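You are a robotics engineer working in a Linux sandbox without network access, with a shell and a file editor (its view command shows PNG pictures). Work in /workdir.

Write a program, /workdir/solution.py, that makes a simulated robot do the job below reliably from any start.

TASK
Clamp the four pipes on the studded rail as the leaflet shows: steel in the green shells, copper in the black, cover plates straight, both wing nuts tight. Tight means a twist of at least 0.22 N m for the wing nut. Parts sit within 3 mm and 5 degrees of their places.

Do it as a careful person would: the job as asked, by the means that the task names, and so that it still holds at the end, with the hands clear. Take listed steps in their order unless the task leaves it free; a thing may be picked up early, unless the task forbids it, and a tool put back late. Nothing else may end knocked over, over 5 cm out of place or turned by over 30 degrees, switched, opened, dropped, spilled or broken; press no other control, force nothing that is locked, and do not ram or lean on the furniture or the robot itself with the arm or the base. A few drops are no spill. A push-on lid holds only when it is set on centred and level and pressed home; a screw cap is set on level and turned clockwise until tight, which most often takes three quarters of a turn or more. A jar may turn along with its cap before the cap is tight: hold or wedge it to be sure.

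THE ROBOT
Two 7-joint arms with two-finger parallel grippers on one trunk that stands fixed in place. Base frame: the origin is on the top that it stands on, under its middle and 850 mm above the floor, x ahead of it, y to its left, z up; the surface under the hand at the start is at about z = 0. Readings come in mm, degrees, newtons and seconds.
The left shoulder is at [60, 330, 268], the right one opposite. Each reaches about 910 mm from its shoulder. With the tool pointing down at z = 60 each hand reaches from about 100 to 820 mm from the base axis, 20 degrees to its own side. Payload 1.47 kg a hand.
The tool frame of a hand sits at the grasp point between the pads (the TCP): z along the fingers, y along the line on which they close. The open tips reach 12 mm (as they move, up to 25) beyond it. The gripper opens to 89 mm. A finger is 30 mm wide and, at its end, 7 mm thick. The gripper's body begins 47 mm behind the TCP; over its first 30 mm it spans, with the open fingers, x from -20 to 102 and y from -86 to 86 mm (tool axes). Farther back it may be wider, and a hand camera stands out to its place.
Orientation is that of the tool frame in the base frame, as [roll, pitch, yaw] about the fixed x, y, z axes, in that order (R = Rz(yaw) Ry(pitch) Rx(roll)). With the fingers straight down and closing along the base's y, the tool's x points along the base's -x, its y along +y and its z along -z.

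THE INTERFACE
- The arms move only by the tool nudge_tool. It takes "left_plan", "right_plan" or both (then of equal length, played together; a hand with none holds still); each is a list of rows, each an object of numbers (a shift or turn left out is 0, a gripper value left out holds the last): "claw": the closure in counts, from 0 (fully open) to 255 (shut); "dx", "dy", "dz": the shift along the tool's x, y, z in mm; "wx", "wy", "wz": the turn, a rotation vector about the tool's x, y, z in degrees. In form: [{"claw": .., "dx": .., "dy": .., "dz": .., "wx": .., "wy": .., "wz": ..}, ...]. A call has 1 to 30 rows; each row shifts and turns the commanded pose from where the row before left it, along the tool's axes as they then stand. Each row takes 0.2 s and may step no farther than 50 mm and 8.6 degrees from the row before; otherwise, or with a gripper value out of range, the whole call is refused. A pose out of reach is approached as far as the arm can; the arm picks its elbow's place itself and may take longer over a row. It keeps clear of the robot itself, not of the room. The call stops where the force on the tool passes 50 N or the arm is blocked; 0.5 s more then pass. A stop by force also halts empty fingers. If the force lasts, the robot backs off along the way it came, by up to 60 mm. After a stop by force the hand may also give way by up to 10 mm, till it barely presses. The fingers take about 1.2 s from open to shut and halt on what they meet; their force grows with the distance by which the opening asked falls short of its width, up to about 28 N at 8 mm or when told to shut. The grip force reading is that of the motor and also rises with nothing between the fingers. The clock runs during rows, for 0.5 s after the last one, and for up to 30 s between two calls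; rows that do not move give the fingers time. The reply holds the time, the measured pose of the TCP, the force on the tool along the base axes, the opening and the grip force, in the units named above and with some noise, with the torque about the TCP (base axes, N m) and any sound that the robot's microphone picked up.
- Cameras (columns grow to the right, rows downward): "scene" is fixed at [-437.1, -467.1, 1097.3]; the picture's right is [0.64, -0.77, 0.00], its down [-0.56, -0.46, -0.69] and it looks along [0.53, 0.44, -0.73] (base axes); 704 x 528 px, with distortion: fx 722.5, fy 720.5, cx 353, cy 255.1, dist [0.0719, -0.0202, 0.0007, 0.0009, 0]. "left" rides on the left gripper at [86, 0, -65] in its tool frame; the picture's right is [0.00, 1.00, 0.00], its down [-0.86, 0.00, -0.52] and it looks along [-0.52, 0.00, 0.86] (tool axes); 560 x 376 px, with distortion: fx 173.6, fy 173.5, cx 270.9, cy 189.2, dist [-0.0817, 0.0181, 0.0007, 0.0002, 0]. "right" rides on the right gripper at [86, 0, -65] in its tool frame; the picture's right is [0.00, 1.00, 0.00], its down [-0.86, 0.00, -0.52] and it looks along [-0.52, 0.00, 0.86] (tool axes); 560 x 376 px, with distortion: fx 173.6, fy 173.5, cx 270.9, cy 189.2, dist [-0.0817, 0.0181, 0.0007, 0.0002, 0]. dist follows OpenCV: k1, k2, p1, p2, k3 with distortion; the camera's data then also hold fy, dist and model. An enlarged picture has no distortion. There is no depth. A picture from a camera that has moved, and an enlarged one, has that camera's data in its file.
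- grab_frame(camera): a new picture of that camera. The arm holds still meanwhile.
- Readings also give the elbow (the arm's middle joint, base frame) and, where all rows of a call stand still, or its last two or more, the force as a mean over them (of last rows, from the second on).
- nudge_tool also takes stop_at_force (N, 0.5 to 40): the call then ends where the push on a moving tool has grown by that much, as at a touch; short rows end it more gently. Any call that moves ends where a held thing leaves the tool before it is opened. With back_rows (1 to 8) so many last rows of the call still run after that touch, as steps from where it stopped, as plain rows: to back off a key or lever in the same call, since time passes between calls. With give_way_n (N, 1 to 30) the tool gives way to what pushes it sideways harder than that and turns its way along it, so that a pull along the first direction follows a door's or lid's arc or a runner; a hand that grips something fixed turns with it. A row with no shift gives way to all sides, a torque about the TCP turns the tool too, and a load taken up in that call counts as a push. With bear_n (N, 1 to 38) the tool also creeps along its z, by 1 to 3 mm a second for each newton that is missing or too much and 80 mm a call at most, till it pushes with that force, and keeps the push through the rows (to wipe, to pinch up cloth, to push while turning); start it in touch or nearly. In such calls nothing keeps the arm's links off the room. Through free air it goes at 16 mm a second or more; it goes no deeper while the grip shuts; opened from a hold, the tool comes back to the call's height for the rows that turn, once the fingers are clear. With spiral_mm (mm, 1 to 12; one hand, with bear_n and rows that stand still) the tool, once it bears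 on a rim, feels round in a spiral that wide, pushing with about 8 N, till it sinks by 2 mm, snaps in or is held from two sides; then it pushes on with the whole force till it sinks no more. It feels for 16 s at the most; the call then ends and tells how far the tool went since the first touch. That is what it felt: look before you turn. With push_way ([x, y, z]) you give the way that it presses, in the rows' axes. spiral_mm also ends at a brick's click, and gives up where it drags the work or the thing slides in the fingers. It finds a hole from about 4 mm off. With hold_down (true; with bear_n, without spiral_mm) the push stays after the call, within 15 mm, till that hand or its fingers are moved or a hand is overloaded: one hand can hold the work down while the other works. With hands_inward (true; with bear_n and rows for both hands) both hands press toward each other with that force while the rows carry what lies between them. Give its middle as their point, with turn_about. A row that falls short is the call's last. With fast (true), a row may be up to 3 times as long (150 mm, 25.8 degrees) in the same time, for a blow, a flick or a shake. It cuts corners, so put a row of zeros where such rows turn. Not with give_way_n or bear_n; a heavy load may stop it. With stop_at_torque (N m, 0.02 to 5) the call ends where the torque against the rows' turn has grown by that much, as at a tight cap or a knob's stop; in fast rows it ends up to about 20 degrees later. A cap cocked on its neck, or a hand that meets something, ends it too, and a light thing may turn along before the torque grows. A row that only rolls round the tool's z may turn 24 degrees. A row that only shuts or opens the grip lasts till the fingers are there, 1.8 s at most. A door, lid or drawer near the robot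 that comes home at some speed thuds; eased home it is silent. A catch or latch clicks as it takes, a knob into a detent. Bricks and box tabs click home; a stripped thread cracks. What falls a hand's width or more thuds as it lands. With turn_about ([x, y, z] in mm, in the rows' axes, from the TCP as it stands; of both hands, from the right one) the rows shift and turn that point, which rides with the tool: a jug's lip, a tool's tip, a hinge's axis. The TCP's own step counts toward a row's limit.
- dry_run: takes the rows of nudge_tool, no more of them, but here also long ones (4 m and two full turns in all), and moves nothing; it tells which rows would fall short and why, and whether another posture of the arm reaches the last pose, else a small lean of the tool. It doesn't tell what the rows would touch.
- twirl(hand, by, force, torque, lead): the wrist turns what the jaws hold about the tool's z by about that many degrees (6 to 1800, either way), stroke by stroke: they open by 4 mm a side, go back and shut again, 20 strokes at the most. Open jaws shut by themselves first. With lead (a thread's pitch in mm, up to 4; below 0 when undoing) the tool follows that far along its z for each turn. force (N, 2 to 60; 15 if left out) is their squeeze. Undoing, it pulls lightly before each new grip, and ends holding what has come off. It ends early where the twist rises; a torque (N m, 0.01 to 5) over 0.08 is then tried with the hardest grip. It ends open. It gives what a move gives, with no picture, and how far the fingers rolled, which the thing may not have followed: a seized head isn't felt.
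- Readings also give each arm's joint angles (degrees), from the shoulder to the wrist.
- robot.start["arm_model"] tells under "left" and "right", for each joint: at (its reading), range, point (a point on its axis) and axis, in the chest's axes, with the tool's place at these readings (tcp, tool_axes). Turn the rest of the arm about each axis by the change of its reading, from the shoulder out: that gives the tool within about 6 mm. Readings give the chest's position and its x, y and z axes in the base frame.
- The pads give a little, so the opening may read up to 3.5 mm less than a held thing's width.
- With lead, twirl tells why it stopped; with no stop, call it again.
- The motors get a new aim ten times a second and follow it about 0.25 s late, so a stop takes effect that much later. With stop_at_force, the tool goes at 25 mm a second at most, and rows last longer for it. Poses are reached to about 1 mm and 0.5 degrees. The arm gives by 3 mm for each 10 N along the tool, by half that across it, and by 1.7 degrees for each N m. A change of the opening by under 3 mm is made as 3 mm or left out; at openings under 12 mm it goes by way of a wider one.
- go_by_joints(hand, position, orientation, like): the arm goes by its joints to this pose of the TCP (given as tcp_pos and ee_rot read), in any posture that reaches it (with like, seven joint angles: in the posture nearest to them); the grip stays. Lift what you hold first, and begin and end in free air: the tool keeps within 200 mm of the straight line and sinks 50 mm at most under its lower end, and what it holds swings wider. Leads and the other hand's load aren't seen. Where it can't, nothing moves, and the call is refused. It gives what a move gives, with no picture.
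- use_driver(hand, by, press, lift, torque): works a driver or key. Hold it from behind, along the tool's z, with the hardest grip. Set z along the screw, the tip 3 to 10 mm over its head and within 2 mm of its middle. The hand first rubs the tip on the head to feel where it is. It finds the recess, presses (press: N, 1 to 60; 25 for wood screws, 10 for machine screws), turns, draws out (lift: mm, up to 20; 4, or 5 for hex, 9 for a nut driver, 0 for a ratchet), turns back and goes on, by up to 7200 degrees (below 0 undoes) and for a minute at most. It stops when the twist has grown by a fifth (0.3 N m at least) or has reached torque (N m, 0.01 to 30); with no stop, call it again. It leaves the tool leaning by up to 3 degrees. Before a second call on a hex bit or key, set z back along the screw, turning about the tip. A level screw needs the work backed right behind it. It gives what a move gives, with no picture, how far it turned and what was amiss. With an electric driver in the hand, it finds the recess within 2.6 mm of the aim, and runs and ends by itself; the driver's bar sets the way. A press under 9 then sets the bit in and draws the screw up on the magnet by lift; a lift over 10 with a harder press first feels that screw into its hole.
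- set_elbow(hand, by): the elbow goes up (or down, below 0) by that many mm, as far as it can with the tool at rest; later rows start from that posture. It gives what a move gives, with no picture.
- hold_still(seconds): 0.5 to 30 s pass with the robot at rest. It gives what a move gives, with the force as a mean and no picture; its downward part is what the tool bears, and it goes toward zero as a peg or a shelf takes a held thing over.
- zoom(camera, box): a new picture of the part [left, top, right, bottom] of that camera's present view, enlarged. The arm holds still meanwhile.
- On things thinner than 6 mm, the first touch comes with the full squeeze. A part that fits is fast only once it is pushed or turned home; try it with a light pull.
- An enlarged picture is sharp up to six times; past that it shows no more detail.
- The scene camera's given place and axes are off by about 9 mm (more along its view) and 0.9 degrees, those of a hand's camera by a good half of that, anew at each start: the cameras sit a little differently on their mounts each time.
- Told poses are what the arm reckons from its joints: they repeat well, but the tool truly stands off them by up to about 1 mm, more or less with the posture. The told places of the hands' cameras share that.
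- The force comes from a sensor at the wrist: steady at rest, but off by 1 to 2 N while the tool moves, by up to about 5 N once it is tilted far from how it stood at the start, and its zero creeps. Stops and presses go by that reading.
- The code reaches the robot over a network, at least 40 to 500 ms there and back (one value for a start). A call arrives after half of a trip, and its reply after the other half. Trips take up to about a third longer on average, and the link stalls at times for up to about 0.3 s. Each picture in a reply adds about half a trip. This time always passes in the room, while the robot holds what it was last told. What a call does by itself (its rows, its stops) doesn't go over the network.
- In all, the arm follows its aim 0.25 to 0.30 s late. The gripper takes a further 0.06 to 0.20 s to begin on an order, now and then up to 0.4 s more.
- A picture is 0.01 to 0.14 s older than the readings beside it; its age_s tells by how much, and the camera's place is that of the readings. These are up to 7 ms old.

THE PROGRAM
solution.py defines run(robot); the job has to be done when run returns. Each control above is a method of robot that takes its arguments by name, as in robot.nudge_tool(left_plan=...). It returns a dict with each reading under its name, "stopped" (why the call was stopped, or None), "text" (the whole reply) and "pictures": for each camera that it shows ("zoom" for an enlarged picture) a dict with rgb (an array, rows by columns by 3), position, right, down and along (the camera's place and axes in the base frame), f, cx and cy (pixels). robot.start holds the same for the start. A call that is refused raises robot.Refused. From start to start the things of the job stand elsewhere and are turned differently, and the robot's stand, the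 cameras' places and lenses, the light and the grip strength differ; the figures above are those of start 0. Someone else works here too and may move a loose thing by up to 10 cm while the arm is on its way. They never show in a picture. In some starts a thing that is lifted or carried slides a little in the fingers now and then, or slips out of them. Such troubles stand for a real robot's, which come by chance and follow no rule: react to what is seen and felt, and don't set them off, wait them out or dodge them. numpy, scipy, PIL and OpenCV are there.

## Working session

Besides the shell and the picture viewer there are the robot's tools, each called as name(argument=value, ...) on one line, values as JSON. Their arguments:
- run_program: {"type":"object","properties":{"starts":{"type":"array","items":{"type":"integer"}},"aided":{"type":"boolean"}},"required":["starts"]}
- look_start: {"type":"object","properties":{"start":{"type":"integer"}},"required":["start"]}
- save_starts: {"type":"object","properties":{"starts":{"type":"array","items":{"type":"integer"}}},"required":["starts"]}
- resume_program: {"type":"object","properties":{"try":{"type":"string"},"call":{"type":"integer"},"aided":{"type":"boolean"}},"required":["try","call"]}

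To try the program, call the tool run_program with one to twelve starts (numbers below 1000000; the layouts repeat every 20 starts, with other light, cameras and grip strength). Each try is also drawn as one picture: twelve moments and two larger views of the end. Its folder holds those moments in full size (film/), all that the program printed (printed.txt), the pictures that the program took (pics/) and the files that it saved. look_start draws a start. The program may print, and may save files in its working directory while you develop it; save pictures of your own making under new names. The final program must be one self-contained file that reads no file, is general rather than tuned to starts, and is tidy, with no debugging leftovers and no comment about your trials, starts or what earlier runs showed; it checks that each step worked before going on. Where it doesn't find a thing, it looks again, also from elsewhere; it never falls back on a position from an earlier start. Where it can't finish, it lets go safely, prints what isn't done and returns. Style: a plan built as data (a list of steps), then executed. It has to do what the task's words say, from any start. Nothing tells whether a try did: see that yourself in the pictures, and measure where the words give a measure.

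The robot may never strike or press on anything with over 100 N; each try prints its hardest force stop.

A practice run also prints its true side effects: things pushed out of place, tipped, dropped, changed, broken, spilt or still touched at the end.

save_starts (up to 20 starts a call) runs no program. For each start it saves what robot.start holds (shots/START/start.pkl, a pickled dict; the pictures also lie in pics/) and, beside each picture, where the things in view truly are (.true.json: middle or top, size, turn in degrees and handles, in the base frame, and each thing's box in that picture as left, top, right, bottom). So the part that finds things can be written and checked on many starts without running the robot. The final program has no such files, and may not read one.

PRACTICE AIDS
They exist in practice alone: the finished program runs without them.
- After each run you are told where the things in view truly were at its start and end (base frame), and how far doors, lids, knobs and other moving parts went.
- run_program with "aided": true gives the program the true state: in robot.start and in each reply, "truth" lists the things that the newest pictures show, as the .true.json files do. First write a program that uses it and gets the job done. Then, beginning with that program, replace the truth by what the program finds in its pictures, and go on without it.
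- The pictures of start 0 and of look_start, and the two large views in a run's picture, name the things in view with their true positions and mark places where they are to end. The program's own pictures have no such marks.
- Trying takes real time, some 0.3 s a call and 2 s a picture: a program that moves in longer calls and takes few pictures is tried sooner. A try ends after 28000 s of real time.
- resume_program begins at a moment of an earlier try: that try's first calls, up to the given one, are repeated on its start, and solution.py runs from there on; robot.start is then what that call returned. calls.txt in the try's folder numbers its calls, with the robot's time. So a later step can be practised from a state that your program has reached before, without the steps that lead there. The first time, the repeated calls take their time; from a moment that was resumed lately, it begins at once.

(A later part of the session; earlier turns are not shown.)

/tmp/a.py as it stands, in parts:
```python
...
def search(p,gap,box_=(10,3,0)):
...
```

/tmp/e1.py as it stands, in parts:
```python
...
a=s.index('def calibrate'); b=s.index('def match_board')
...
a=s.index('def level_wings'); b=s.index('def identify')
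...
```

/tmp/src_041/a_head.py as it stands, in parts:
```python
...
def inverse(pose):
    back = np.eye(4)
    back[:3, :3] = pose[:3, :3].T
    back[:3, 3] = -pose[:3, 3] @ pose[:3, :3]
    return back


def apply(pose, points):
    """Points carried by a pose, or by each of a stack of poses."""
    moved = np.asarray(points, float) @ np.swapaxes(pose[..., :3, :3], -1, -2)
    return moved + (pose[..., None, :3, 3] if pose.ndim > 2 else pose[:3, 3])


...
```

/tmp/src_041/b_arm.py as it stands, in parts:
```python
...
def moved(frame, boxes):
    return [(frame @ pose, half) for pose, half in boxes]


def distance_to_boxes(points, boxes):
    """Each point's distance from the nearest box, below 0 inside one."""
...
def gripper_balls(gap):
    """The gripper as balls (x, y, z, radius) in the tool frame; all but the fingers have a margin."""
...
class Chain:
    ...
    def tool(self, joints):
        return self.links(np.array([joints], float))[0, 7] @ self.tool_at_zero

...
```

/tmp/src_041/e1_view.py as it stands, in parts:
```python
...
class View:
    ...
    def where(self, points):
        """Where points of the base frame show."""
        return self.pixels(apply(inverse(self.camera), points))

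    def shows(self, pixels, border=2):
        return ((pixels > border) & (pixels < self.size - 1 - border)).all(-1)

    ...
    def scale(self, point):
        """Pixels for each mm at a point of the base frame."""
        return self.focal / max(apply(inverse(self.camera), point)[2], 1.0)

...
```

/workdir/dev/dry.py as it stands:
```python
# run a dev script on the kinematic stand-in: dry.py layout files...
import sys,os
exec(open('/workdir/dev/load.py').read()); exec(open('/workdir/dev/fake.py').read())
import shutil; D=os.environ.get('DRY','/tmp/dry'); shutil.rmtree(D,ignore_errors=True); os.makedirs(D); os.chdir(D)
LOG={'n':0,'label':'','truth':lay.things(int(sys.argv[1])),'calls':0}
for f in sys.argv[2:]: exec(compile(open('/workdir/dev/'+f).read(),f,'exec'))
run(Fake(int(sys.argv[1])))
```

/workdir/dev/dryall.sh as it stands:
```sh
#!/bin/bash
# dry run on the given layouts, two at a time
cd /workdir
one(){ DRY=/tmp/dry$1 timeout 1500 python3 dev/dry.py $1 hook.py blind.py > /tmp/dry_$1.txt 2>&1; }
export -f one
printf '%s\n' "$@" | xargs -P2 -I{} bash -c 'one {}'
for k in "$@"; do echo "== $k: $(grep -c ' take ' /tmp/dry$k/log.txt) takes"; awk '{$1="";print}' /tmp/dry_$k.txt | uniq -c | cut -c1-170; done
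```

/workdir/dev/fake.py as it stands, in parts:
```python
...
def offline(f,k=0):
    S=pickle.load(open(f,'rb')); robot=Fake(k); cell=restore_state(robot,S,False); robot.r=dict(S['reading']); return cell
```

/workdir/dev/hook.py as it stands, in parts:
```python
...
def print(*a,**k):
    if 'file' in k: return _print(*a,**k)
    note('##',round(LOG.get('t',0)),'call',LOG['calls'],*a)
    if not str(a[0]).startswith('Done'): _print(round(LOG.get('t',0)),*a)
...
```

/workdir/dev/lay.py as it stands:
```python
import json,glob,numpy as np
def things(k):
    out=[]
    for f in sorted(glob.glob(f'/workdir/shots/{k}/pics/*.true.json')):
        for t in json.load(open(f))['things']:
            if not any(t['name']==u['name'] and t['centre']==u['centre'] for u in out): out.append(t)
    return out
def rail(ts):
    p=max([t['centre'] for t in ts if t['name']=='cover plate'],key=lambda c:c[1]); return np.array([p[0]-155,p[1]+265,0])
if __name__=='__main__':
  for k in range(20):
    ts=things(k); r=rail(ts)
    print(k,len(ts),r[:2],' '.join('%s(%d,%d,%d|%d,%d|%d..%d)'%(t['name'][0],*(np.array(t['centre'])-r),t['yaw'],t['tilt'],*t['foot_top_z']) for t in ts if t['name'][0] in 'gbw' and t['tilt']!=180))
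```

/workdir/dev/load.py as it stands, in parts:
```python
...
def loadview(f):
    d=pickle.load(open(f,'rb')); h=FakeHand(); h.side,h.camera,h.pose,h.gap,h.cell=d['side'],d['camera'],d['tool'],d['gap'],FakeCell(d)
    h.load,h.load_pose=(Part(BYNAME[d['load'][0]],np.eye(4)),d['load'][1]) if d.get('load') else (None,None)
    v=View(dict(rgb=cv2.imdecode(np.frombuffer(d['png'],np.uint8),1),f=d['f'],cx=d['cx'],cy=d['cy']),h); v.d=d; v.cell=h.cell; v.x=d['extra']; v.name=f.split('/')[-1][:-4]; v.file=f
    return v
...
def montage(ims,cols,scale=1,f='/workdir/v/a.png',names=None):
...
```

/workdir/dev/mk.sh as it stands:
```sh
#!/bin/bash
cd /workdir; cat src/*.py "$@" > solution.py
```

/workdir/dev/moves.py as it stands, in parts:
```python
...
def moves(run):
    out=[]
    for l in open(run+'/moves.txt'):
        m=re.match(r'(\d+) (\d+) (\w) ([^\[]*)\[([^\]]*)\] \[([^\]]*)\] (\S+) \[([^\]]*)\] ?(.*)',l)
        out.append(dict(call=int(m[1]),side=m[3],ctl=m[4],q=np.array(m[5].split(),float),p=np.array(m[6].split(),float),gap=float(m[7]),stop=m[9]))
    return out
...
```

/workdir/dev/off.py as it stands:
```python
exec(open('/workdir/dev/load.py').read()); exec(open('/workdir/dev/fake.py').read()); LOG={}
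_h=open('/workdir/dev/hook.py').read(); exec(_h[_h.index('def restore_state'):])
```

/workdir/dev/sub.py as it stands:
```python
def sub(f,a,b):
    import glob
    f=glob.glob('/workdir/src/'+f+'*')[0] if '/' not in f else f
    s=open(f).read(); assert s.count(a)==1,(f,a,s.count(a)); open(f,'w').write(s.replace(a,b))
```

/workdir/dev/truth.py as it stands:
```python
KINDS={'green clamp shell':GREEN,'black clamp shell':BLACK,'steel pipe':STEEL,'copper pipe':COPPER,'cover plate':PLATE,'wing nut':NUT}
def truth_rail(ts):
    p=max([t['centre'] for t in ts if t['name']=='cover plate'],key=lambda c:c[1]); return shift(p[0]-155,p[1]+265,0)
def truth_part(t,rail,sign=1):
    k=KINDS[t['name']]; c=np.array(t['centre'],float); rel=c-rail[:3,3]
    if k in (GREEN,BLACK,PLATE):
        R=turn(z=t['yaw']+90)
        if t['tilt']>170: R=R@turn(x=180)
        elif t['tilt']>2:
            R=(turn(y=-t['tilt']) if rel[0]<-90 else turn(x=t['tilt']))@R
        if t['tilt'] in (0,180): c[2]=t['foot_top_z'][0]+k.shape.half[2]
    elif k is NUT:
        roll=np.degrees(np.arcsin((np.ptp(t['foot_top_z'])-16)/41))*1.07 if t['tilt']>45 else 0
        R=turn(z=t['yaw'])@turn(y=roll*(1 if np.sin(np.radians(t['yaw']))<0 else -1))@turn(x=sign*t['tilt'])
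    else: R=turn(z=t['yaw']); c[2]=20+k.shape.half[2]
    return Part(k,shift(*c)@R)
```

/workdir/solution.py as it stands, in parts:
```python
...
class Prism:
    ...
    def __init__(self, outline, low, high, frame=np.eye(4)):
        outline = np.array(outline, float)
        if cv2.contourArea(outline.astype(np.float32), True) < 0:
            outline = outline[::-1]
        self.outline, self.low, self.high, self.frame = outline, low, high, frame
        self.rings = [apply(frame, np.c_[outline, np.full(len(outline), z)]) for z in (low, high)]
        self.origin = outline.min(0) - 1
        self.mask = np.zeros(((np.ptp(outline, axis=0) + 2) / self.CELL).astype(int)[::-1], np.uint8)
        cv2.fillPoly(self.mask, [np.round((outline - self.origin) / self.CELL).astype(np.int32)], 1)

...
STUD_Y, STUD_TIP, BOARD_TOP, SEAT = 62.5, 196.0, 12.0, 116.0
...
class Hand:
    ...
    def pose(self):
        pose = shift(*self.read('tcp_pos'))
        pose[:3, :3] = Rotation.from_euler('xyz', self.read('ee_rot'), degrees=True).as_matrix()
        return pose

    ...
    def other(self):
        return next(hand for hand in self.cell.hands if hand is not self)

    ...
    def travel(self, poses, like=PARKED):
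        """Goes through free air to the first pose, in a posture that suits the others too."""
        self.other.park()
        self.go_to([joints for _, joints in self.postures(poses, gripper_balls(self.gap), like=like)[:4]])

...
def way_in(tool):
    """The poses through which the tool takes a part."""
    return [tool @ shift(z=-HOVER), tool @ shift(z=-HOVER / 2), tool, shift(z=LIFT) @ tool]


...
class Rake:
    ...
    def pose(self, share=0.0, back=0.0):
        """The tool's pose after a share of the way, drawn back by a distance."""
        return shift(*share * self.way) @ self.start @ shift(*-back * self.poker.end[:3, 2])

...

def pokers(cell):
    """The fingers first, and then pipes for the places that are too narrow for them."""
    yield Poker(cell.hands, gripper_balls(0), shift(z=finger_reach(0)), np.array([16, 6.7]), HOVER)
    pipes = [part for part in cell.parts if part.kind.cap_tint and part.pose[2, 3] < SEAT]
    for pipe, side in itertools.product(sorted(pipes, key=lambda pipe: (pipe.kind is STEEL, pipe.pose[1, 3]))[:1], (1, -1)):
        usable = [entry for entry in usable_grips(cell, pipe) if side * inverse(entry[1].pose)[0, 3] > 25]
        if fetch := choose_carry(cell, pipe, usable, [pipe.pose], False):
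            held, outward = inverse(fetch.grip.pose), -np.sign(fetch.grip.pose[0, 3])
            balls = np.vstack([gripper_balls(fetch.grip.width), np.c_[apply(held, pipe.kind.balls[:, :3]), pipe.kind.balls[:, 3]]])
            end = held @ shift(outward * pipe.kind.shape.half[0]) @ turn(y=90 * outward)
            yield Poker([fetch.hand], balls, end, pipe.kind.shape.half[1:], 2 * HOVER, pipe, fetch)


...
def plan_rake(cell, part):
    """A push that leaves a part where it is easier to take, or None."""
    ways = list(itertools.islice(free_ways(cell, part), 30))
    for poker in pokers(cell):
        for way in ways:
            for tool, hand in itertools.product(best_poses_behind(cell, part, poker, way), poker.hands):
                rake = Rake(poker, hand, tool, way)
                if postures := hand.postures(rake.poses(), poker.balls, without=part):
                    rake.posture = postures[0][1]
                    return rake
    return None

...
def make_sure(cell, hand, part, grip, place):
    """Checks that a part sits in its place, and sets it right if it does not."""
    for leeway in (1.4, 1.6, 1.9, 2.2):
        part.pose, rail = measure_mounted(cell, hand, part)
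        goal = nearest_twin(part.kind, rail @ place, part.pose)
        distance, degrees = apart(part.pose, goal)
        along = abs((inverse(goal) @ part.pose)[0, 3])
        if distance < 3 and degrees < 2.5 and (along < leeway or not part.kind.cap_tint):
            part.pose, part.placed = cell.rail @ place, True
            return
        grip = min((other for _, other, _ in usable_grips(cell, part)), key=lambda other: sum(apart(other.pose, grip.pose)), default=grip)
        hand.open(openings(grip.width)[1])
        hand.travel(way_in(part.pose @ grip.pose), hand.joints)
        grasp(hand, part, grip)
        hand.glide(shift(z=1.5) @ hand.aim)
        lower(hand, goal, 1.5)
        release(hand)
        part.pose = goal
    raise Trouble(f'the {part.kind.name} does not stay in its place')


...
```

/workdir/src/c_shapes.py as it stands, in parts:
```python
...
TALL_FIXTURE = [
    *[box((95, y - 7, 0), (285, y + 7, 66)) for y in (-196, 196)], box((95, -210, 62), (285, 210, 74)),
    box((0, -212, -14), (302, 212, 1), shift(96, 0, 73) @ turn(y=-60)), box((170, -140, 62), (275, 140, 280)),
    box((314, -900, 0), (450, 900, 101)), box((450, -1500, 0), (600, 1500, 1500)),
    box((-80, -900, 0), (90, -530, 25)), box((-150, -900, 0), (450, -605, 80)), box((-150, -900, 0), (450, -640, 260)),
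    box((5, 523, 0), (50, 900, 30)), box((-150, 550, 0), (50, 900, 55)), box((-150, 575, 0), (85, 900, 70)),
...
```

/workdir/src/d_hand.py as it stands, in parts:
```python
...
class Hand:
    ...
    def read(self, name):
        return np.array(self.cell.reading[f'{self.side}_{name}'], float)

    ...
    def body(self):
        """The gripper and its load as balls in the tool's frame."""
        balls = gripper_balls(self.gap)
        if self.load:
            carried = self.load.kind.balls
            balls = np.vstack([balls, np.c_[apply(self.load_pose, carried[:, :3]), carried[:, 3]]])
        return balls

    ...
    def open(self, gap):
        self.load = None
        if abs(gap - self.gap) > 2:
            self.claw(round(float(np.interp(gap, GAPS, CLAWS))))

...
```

```bash
cd /workdir && cat > dev/t_ledge.py <<'E'
exec(open('/workdir/dev/off.py').read())
import re
out=[]
for run in sorted(glob.glob('/workdir/runs/03[78]_*')+glob.glob('/workdir/runs/04[01]_*')):
    sts=sorted(glob.glob(run+'/s*_choose.pkl'))
    if not sts: continue
    cell=offline(sts[0],int(run.split('start')[-1])%20); solids=moved(cell.board,TALL_FIXTURE)
    for l in open(run+'/moves.txt'):
        if 'stop_a' not in l: continue
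        m=re.findall(r'\[([^]]*)\]',l); q=np.array(m[0].split(),float); p=np.array(m[1].split(),float); gap=float(l.split(']')[2].split()[0])
        if p[2]>120: continue
        h=cell.hands[l.split()[2]=='l']; T=h.chain.tool(q); T[:3,3]=p; body=gripper_balls(gap); c=apply(T,body[:,:3])
        D=np.array([distance_to_boxes(c,[s])-body[:,3] for s in solids]); k,i=np.unravel_index(D.argmin(),D.shape)
        if D.min()<6: out.append((k,D.min(),'stopped' in l,run[-3:],l.split()[0],body[i].round(),(c[i]-cell.board[:3,3]).round()))
for o in sorted(out,key=lambda o:o[:2]): print(o[0],'%.1f'%o[1],'STOP' if o[2] else '    ',*o[3:])
E
python3 dev/t_ledge.py | cut -c1-100
```

```text
0 1.7      165 436 [ 16. -35.  21.   0.] [ 225. -205.   36.]
0 3.1      159 218 [-16.   7.  24.   0.] [ 225. -207.   30.]
0 3.2      145 533 [ 16. -35.  21.   0.] [ 225. -206.   35.]
0 4.1      178 439 [-16.  -7.  24.   0.] [ 234. -207.   23.]
0 4.6      147 434 [ 16. -35.  21.   0.] [ 184. -208.   44.]
2 -0.5      129 165 [  0. -68. -49.  20.] [ 163. -226.   85.]
2 0.0      132 458 [  0.  55. -42.  20.] [ 253. -230.   77.]
2 0.7      149 186 [  0. -68. -49.  20.] [ 165. -227.   86.]
2 1.2      169 181 [  0. -68. -49.  20.] [ 165. -227.   85.]
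2 1.4      152 569 [  0.  54. -42.  20.] [ 263. -233.   77.]
2 1.9      176 333 [-16.  -7.  24.   0.] [  95. -160.   60.]
2 1.9      143 278 [  0. -68. -49.  20.] [  77. -214.   85.]
2 2.4      149 209 [  0.  49. -40.  20.] [  74. -192.   81.]
2 2.6      147 171 [  0.  68. -49.  20.] [ 239. -231.   84.]
2 2.7      176 334 [  0. -26. -39.  20.] [  75. -200.   82.]
2 2.8      139 246 [  0. -45. -39.  20.] [ 168. -230.   85.]
2 2.8      139 259 [  0. -45. -39.  20.] [ 167. -231.   83.]
2 2.9      169 201 [  0.  49. -40.  20.] [  74. -192.   81.]
2 2.9      136 320 [13.  3. 21.  3.] [  90. -155.   58.]
2 3.0      129 186 [  0.  49. -40.  20.] [  73. -192.   81.]
2 3.1      145 189 [  0. -45. -39.  20.] [  74. -162.   82.]
2 3.1      159 196 [  0. -26. -39.  20.] [ 255. -225.   91.]
2 3.2      172 359 [  0.  54. -42.  20.] [ 257. -231.   78.]
2 3.9      136 321 [13.  3. -3.  3.] [  88. -156.   61.]
2 4.1      136 284 [  0. -26. -39.  20.] [  75. -163.   87.]
2 4.3      138 454 [  0. -26. -39.  20.] [ 228. -233.   81.]
2 5.5      178 100 [ -9. -55. -34.  12.] [  78. -212.   72.]
2 5.5      165 170 [  0. -45. -39.  20.] [  70. -153.   80.]
2 5.9 STOP 164 228 [  9. -11. -22.  12.] [  78. -163.   76.]
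2 6.0      176 363 [-13.   3.  -3.   3.] [  87. -134.   58.]
3 0.7      159 530 [  0.  54. -42.  20.] [ 102. -233.   70.]
3 2.6      137 186 [-44.   7. -89.  18.] [ 104. -201.  131.]
3 3.1      138 96 [ 96.  -6. -79.  15.] [ 106. -211.  128.]
3 3.8      141 238 [-44.   7. -89.  18.] [ 102. -172.  130.]
3 4.3      137 447 [-44.   7. -89.  18.] [ 106. -155.  137.]
3 4.5      163 245 [-44.  -7. -89.  18.] [ 102. -185.  130.]
3 4.6      147 332 [  0. -54. -42.  20.] [  78. -229.   77.]
3 5.3      136 96 [ 96.   6. -79.  15.] [101. -92. 125.]
3 5.5      134 185 [-44.  -7. -89.  18.] [ 101. -187.  130.]
3 5.5      174 195 [-44.   7. -89.  18.] [ 100. -175.  130.]
3 5.6      143 264 [-44.   7. -89.  18.] [ 101. -173.  131.]
3 5.7      151 212 [-44.  -7. -89.  18.] [ 101. -187.  131.]
5 -0.9 STOP 143 187 [  0.  45. -39.  20.] [ 295. -278.   96.]
5 0.7 STOP 163 208 [  0. -45. -39.  20.] [ 294. -286.   95.]
5 1.0      135 517 [  0.  55. -42.  20.] [ 293. -396.   78.]
5 1.0 STOP 134 348 [  0. -50. -40.  20.] [ 294. -336.   91.]
5 1.0 STOP 196 552 [  0.  40. -38.  20.] [ 294. -308.   59.]
5 1.1      176 694 [  0.  40. -38.  20.] [ 294. -307.   58.]
5 1.1      134 347 [  0. -50. -40.  20.] [ 295. -336.  106.]
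5 1.3      130 345 [ 96.   6. -79.  15.] [ 303. -223.  115.]
5 1.7      138 467 [  0. -55. -42.  20.] [ 293. -250.   78.]
5 2.3      143 186 [  0.  45. -39.  20.] [ 294. -280.  111.]
5 2.3      163 395 [  0.  54. -41.  20.] [ 293. -370.   77.]
5 2.3      138 466 [  0. -55. -42.  20.] [ 294. -251.  108.]
5 2.5      152 439 [  0. -54. -42.  20.] [ 289. -419.   77.]
5 2.5      134 354 [  0. -54. -41.  20.] [ 292. -362.   70.]
5 2.6      163 224 [  0.  49. -40.  20.] [ 292. -311.   78.]
5 2.7      135 516 [  0.  55. -42.  20.] [ 292. -397.  108.]
5 2.9      174 370 [  0.  54. -42.  20.] [ 291. -365.   69.]
5 2.9 STOP 163 213 [  0. -45. -39.  20.] [ 292. -294.   89.]
5 3.0 STOP 163 202 [  0.  45. -39.  20.] [ 292. -288.   93.]
5 3.3      151 353 [ 96.  -6. -79.  15.] [ 302. -346.  115.]
5 3.4      163 207 [  0. -45. -39.  20.] [ 294. -286.  111.]
5 3.4      133 198 [  0.  26. -39.  20.] [ 291. -267.   93.]
5 3.5 STOP 143 238 [  0. -45. -39.  20.] [ 291. -296.   87.]
5 3.8      152 438 [  0. -54. -42.  20.] [ 289. -419.  107.]
5 3.9      178 450 [  0. -22. -92.  32.] [ 281. -358.  113.]
5 3.9      178 449 [  0. -44. -65.  19.] [ 292. -374.  106.]
5 4.0      143 192 [  0. -45. -39.  20.] [ 290. -293.   81.]
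5 4.1      143 243 [  0.  45. -39.  20.] [ 290. -295.   82.]
5 4.1 STOP 163 218 [  0.  45. -39.  20.] [ 291. -295.   83.]
5 4.1      143 432 [  0.  54. -41.  20.] [ 291. -370.  107.]
5 4.1      143 433 [  0.  54. -41.  20.] [ 290. -370.   78.]
5 4.2      163 394 [  0.  54. -41.  20.] [ 292. -371.  109.]
5 4.8      163 201 [  0.  45. -39.  20.] [ 292. -287.  111.]
5 4.8      137 168 [ 84.   6. -78.  14.] [ 347. -404.  120.]
5 4.8      173 240 [  0. -49. -40.  20.] [ 289. -314.   82.]
5 4.9      159 228 [ 96.  -6. -79.  15.] [ 321. -268.  121.]
5 4.9      135 66 [  0. -49. -40.  20.] [ 289. -271.   88.]
5 5.4      154 349 [  0.  54. -42.  20.] [ 291. -364.   70.]
5 5.4      163 223 [  0.  49. -40.  20.] [ 290. -326.  103.]
5 5.4      133 209 [  0. -49. -40.  20.] [ 289. -267.   81.]
5 5.4      159 392 [-44.   7. -89.  18.] [ 318. -305.  124.]
5 5.5      156 178 [ 96.   6. -79.  15.] [ 306. -304.  120.]
5 5.5      149 364 [-44.   7. -89.  18.] [ 319. -326.  124.]
5 5.6      131 404 [ 96.  -6. -79.  15.] [ 302. -347.  115.]
```

```bash
cd /workdir && cat > /tmp/t.py <<'E'
exec(open('/workdir/dev/load.py').read())
c=[]
for f in sorted(glob.glob('/workdir/runs/041_start163/v*.pkl')):
    v=loadview(f)
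    if v.cell.board is None: continue
    P=apply(v.cell.board,[(314,-290,90)])[0]; px=v.where(P)
    if apply(inverse(v.camera),P)[2]>0 and v.shows(px,25): c.append((v.scale(P),f,px))
c.sort(key=lambda e:-e[0]); print([(round(s,2),f[-30:]) for s,f,_ in c[:8]])
ims=[]
for s,f,px in c[:4]:
    v=loadview(f); im=cv2.resize(v.rgb,None,fx=1,fy=1)
    for z in(0,101):
        for y in range(-420,-200,20):
            p=v.where(apply(v.cell.board,[(314,y,z)])[0]); cv2.circle(im,tuple(int(a) for a in np.clip(p,-999,2000)),2,(255,0,0) if y!=-300 else (0,255,0),-1)
    ims.append(im)
montage(ims,2)
E
python3 /tmp/t.py
```

```text
[]Traceback (most recent call last):
  File "/tmp/t.py", line 16, in <module>
    montage(ims,2)
    ~~~~~~~^^^^^^^
  File "<string>", line 25, in montage
ValueError: max() iterable argument is empty
```

View /workdir/v/a.png

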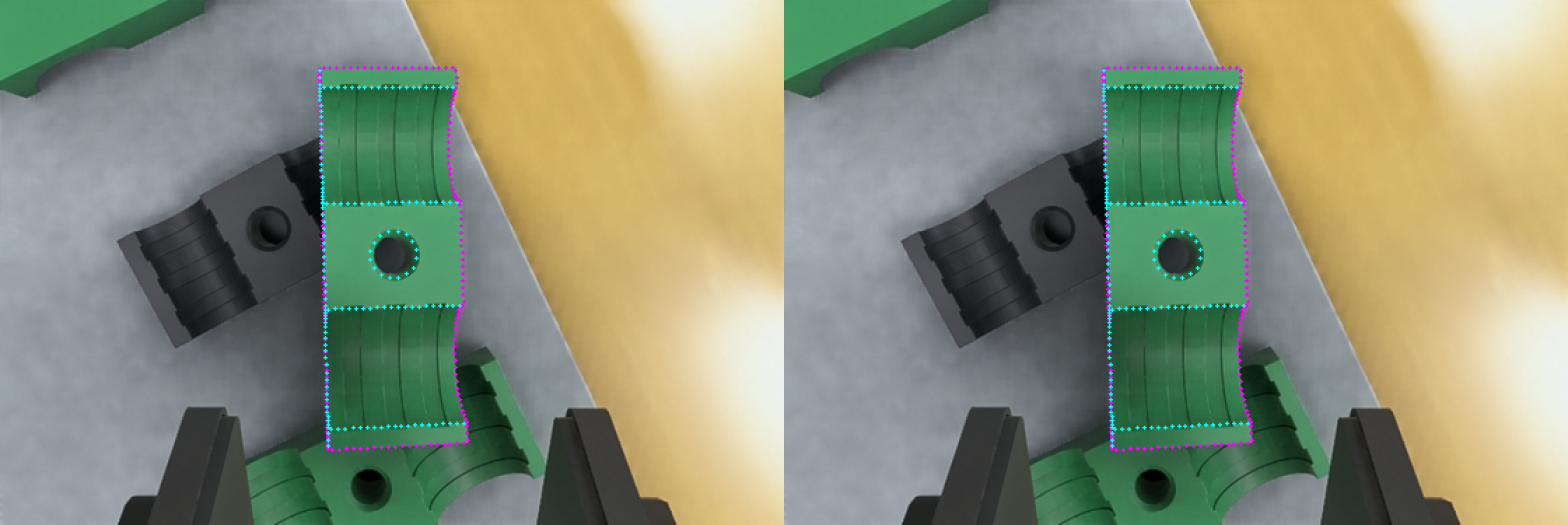

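```bash
cd /workdir && ls runs/041_start163 | head -8; ls runs/041_start163 | wc -l; sed -i "s#runs/041_start163/v\*.pkl#runs/041_start1[67]*/v0[0-3]*.pkl#; s/v.shows(px,25)/v.shows(px,10)/" /tmp/t.py && python3 /tmp/t.py
```

```text
calls.txt
film
film.png
log.txt
moves.txt
pics
printed.txt
s059_choose.pkl
147
[(np.float64(1.7), '041_start172/v014_survey-r.pkl'), (np.float64(1.7), '041_start165/v014_survey-r.pkl'), (np.float64(1.7), '041_start176/v014_survey-r.pkl'), (np.float64(1.68), '041_start164/v014_survey-r.pkl'), (np.float64(1.68), '041_start169/v014_survey-r.pkl'), (np.float64(1.68), '041_start163/v014_survey-r.pkl')]
```

```bash
cd /workdir && ls runs/041_start163/v01*; ls -la v/a.png
```

```text
runs/041_start163/v010_viewrail-l.pkl
runs/041_start163/v011_viewrail-l.pkl
runs/041_start163/v012_viewrail-l.pkl
runs/041_start163/v013_viewrail-l.pkl
runs/041_start163/v014_survey-r.pkl
runs/041_start163/v015_examine-r-cover.pkl
runs/041_start163/v016_examine-r-cover.pkl
runs/041_start163/v017_examine-r-green.pkl
runs/041_start163/v018_examine-r-green.pkl
runs/041_start163/v019_examine-r-green.pkl
-rw-r--r-- 1 agent agent 1256454 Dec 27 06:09 v/a.png
```

View /workdir/v/a.png

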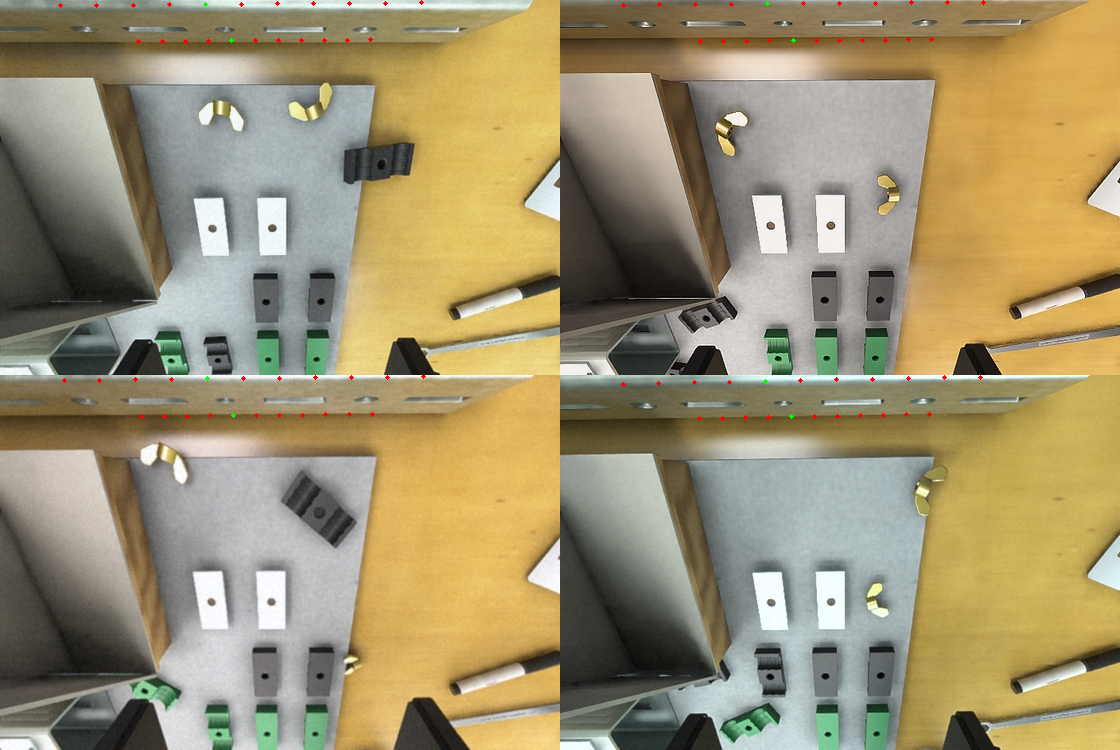

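```bash
cd /workdir && cat > /tmp/e.py <<'E'
exec(open('dev/sub.py').read())
sub('g_',"hand.travel(way_in(part.pose @ grip.pose), hand.joints)","hand.travel(way_in(part.pose @ grip.pose))")
sub('f_',"def pokers(cell):","def pokers(cell, part):")
sub('f_',"pipes = [part for part in cell.parts if part.kind.cap_tint and part.pose[2, 3] < SEAT]","pipes = [other for other in cell.parts if other is not part and other.kind.cap_tint and other.pose[2, 3] < SEAT]")
sub('f_',"for poker in pokers(cell):","for poker in pokers(cell, part):")
import glob
for i,f in enumerate(sorted(glob.glob('src/*.py'))):
    s=open(f).read().strip('\n'); open(f,'w').write(('\n\n' if i else '')+s+'\n')
E
python3 /tmp/e.py && bash dev/mk.sh && python3 - <<'E'
import ast,re,collections
s=open('/workdir/solution.py').read(); t=ast.parse(s)
words=collections.Counter(re.findall(r'[A-Za-z_]\w*',re.sub(r'#.*','',s)))
defs=[n.name for n in ast.walk(t) if isinstance(n,(ast.FunctionDef,ast.ClassDef))]+[x.id for n in t.body if isinstance(n,ast.Assign) for tt in n.targets for x in ast.walk(tt) if isinstance(x,ast.Name)]
print('unused',[d for d in defs if words[d]<2])
for fn in ast.walk(t):
    if isinstance(fn,ast.FunctionDef):
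        loads={x.id for x in ast.walk(fn) if isinstance(x,ast.Name) and isinstance(x.ctx,ast.Load)}
        st={x.id for x in ast.walk(fn) if isinstance(x,ast.Name) and isinstance(x.ctx,ast.Store)}|{a.arg for a in fn.args.args}
        u=st-loads-{'_','self'}
        if u: print(fn.name,u)
attrs={x.attr for x in ast.walk(t) if isinstance(x,ast.Attribute) and isinstance(x.ctx,ast.Store)}-{x.attr for x in ast.walk(t) if isinstance(x,ast.Attribute) and isinstance(x.ctx,ast.Load)}
print('attrs',attrs)
L=s.split('\n'); print(len(L),'lines; >120:',sum(len(l)>120 for l in L),'>140:',sum(len(l)>140 for l in L),max(map(len,L)))
print([ (i,l) for i,l in enumerate(L) if re.search(r'\b(start \d|trial|run \d|debug|earlier|layout)\b',l) and '#' in l])
E
grep -n '#' solution.py | grep -v -- '# ------' | cut -c1-190
```

```text
unused ['run', '__post_init__']
screw_on {'cell', 'place'}
attrs {'outline'}
2130 lines; >120: 68 >140: 2 141
[]
91:DOWN = turn(y=180)      # the tool pointing down, its camera toward -x
92:CAMERA = shift(86, 0, -65) @ turn(y=-31.24) @ turn(z=90)      # the hand camera in the tool's frame, as built
93:HOVER, LIFT = 65.0, 45.0        # how far the tool stands off before it takes a part, and how far it lifts it
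145:# The right arm, stretched upward, as (link, x, y, z, radius) from its shoulder; the left is its mirror image.
293:UPRIGHT = turn(x=90)    # the frame of an outline in x and z
315:    pose: np.ndarray        # the tool in the part's frame
318:    final: bool             # whether the part may be mounted in this grip
319:    up: np.ndarray = None   # for a grip that suits only one way of lying, the part's upward direction then
357:    rests: list             # the turns in which it can lie
358:    twins: list             # the turns that leave it as it was
360:    homes: tuple = ()       # where the board has places for it
361:    cap_tint: tuple = ()    # for a pipe, the weights of red, green and blue that bring out its caps
363:    overreach: float = 0.0  # how far the fingers may reach below it, so that it is let go that much above its seat
364:    grain: float = 2.0      # the mesh of the coarse search
365:    trials: int = 5         # how many of its best matches are fitted closely
366:    least: float = 0.3      # the least quality of a true fit
443:    shunned: list = field(default_factory=list)     # the grips that have failed on it
493:LEAFLET_RIM = box((90, -215, 60), (100, 215, 76))       # edges that show this near to it are not to be trusted
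494:UNSEEN = [box((150, -900, 0), (900, 900, 210)), box((440, -900, 0), (900, 900, 335))]      # kept clear of until the board is found
505:SELF_MARGIN = 26.0      # nearer to itself than this, the robot swerves or stalls
526:        self.last_seen = {}     # for a kind, where one of its parts went missing
527:        self.eyes = {}          # for a spot on the bench, from where it was last looked at
577:        self.bias = np.eye(4)       # how this arm finds the rail, compared with the right one
578:        self.load, self.load_pose = None, None      # the part in the fingers, and its pose in the tool's frame
579:        self.load_origin, self.load_seen = None, None       # where it was taken, and how it last showed; None once it has turned
795:BINS = 8                # the directions into which edges are sorted
1265:    if guess is None and not kind.cap_tint and 0.5 < fit.quality / kind.least < 1.8:      # perhaps only a piece of the part was met
1303:CLEAR_HEIGHT = 400.0        # at this height the fingers are above all that stands on the bench
1445:    if distance < 25 and degrees < 4:       # the rail stands on its mark then, and shows best where the board is
1455:EASY_REACH = (380, -150)        # round here an arm can come at a part from any side
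1466:    taking: np.ndarray      # the arm's postures at both ends
1602:    rocking = [turn(x=tilt) @ upright[0] for tilt in (26, -26)]       # it falls upright from these
1621:    end: np.ndarray         # its end in the tool's frame, with z pointing away from the hand
1622:    half: np.ndarray        # half the sizes of that end
1633:    start: np.ndarray       # the tool's pose behind the part
1757:    elif kind.cap_tint or part.pose[2, 3] < SEAT:       # what is on a stud cannot have left it
1765:    short, narrow = (1.5, max(grip.width - 3.7, 1.5)) if grip.final else (5, 3)      # any hold will do to lay a nut elsewhere
1866:PITCH, SNUG, TIGHT = 1.25, 0.13, 0.37       # the thread's pitch, and torques in N m
2070:    place: np.ndarray       # in the rail's frame
```

```bash
cd /workdir && (timeout 570 bash dev/dryall.sh 5 14 2 7 2>&1 | tail -30)
```

```text
== 5: 19 takes
== 14: 20 takes
== 2: 20 takes
== 7: 19 takes
```

```bash
cd /workdir && grep -n "\.outline" dev/*.py | head -3; python3 - <<'E'
exec(open('dev/sub.py').read())
sub('c_',"self.outline, self.low, self.high, self.frame = outline, low, high, frame","self.low, self.high, self.frame = low, high, frame")
E
bash dev/mk.sh && python3 -c "import solution; print(len(solution.PLAN))" && rm -rf __pycache__ && cp -r src bak/src_042 && md5sum solution.py
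```

```text
18
13af3a8bc7a99d59f218128f2fac4a07  solution.py
```

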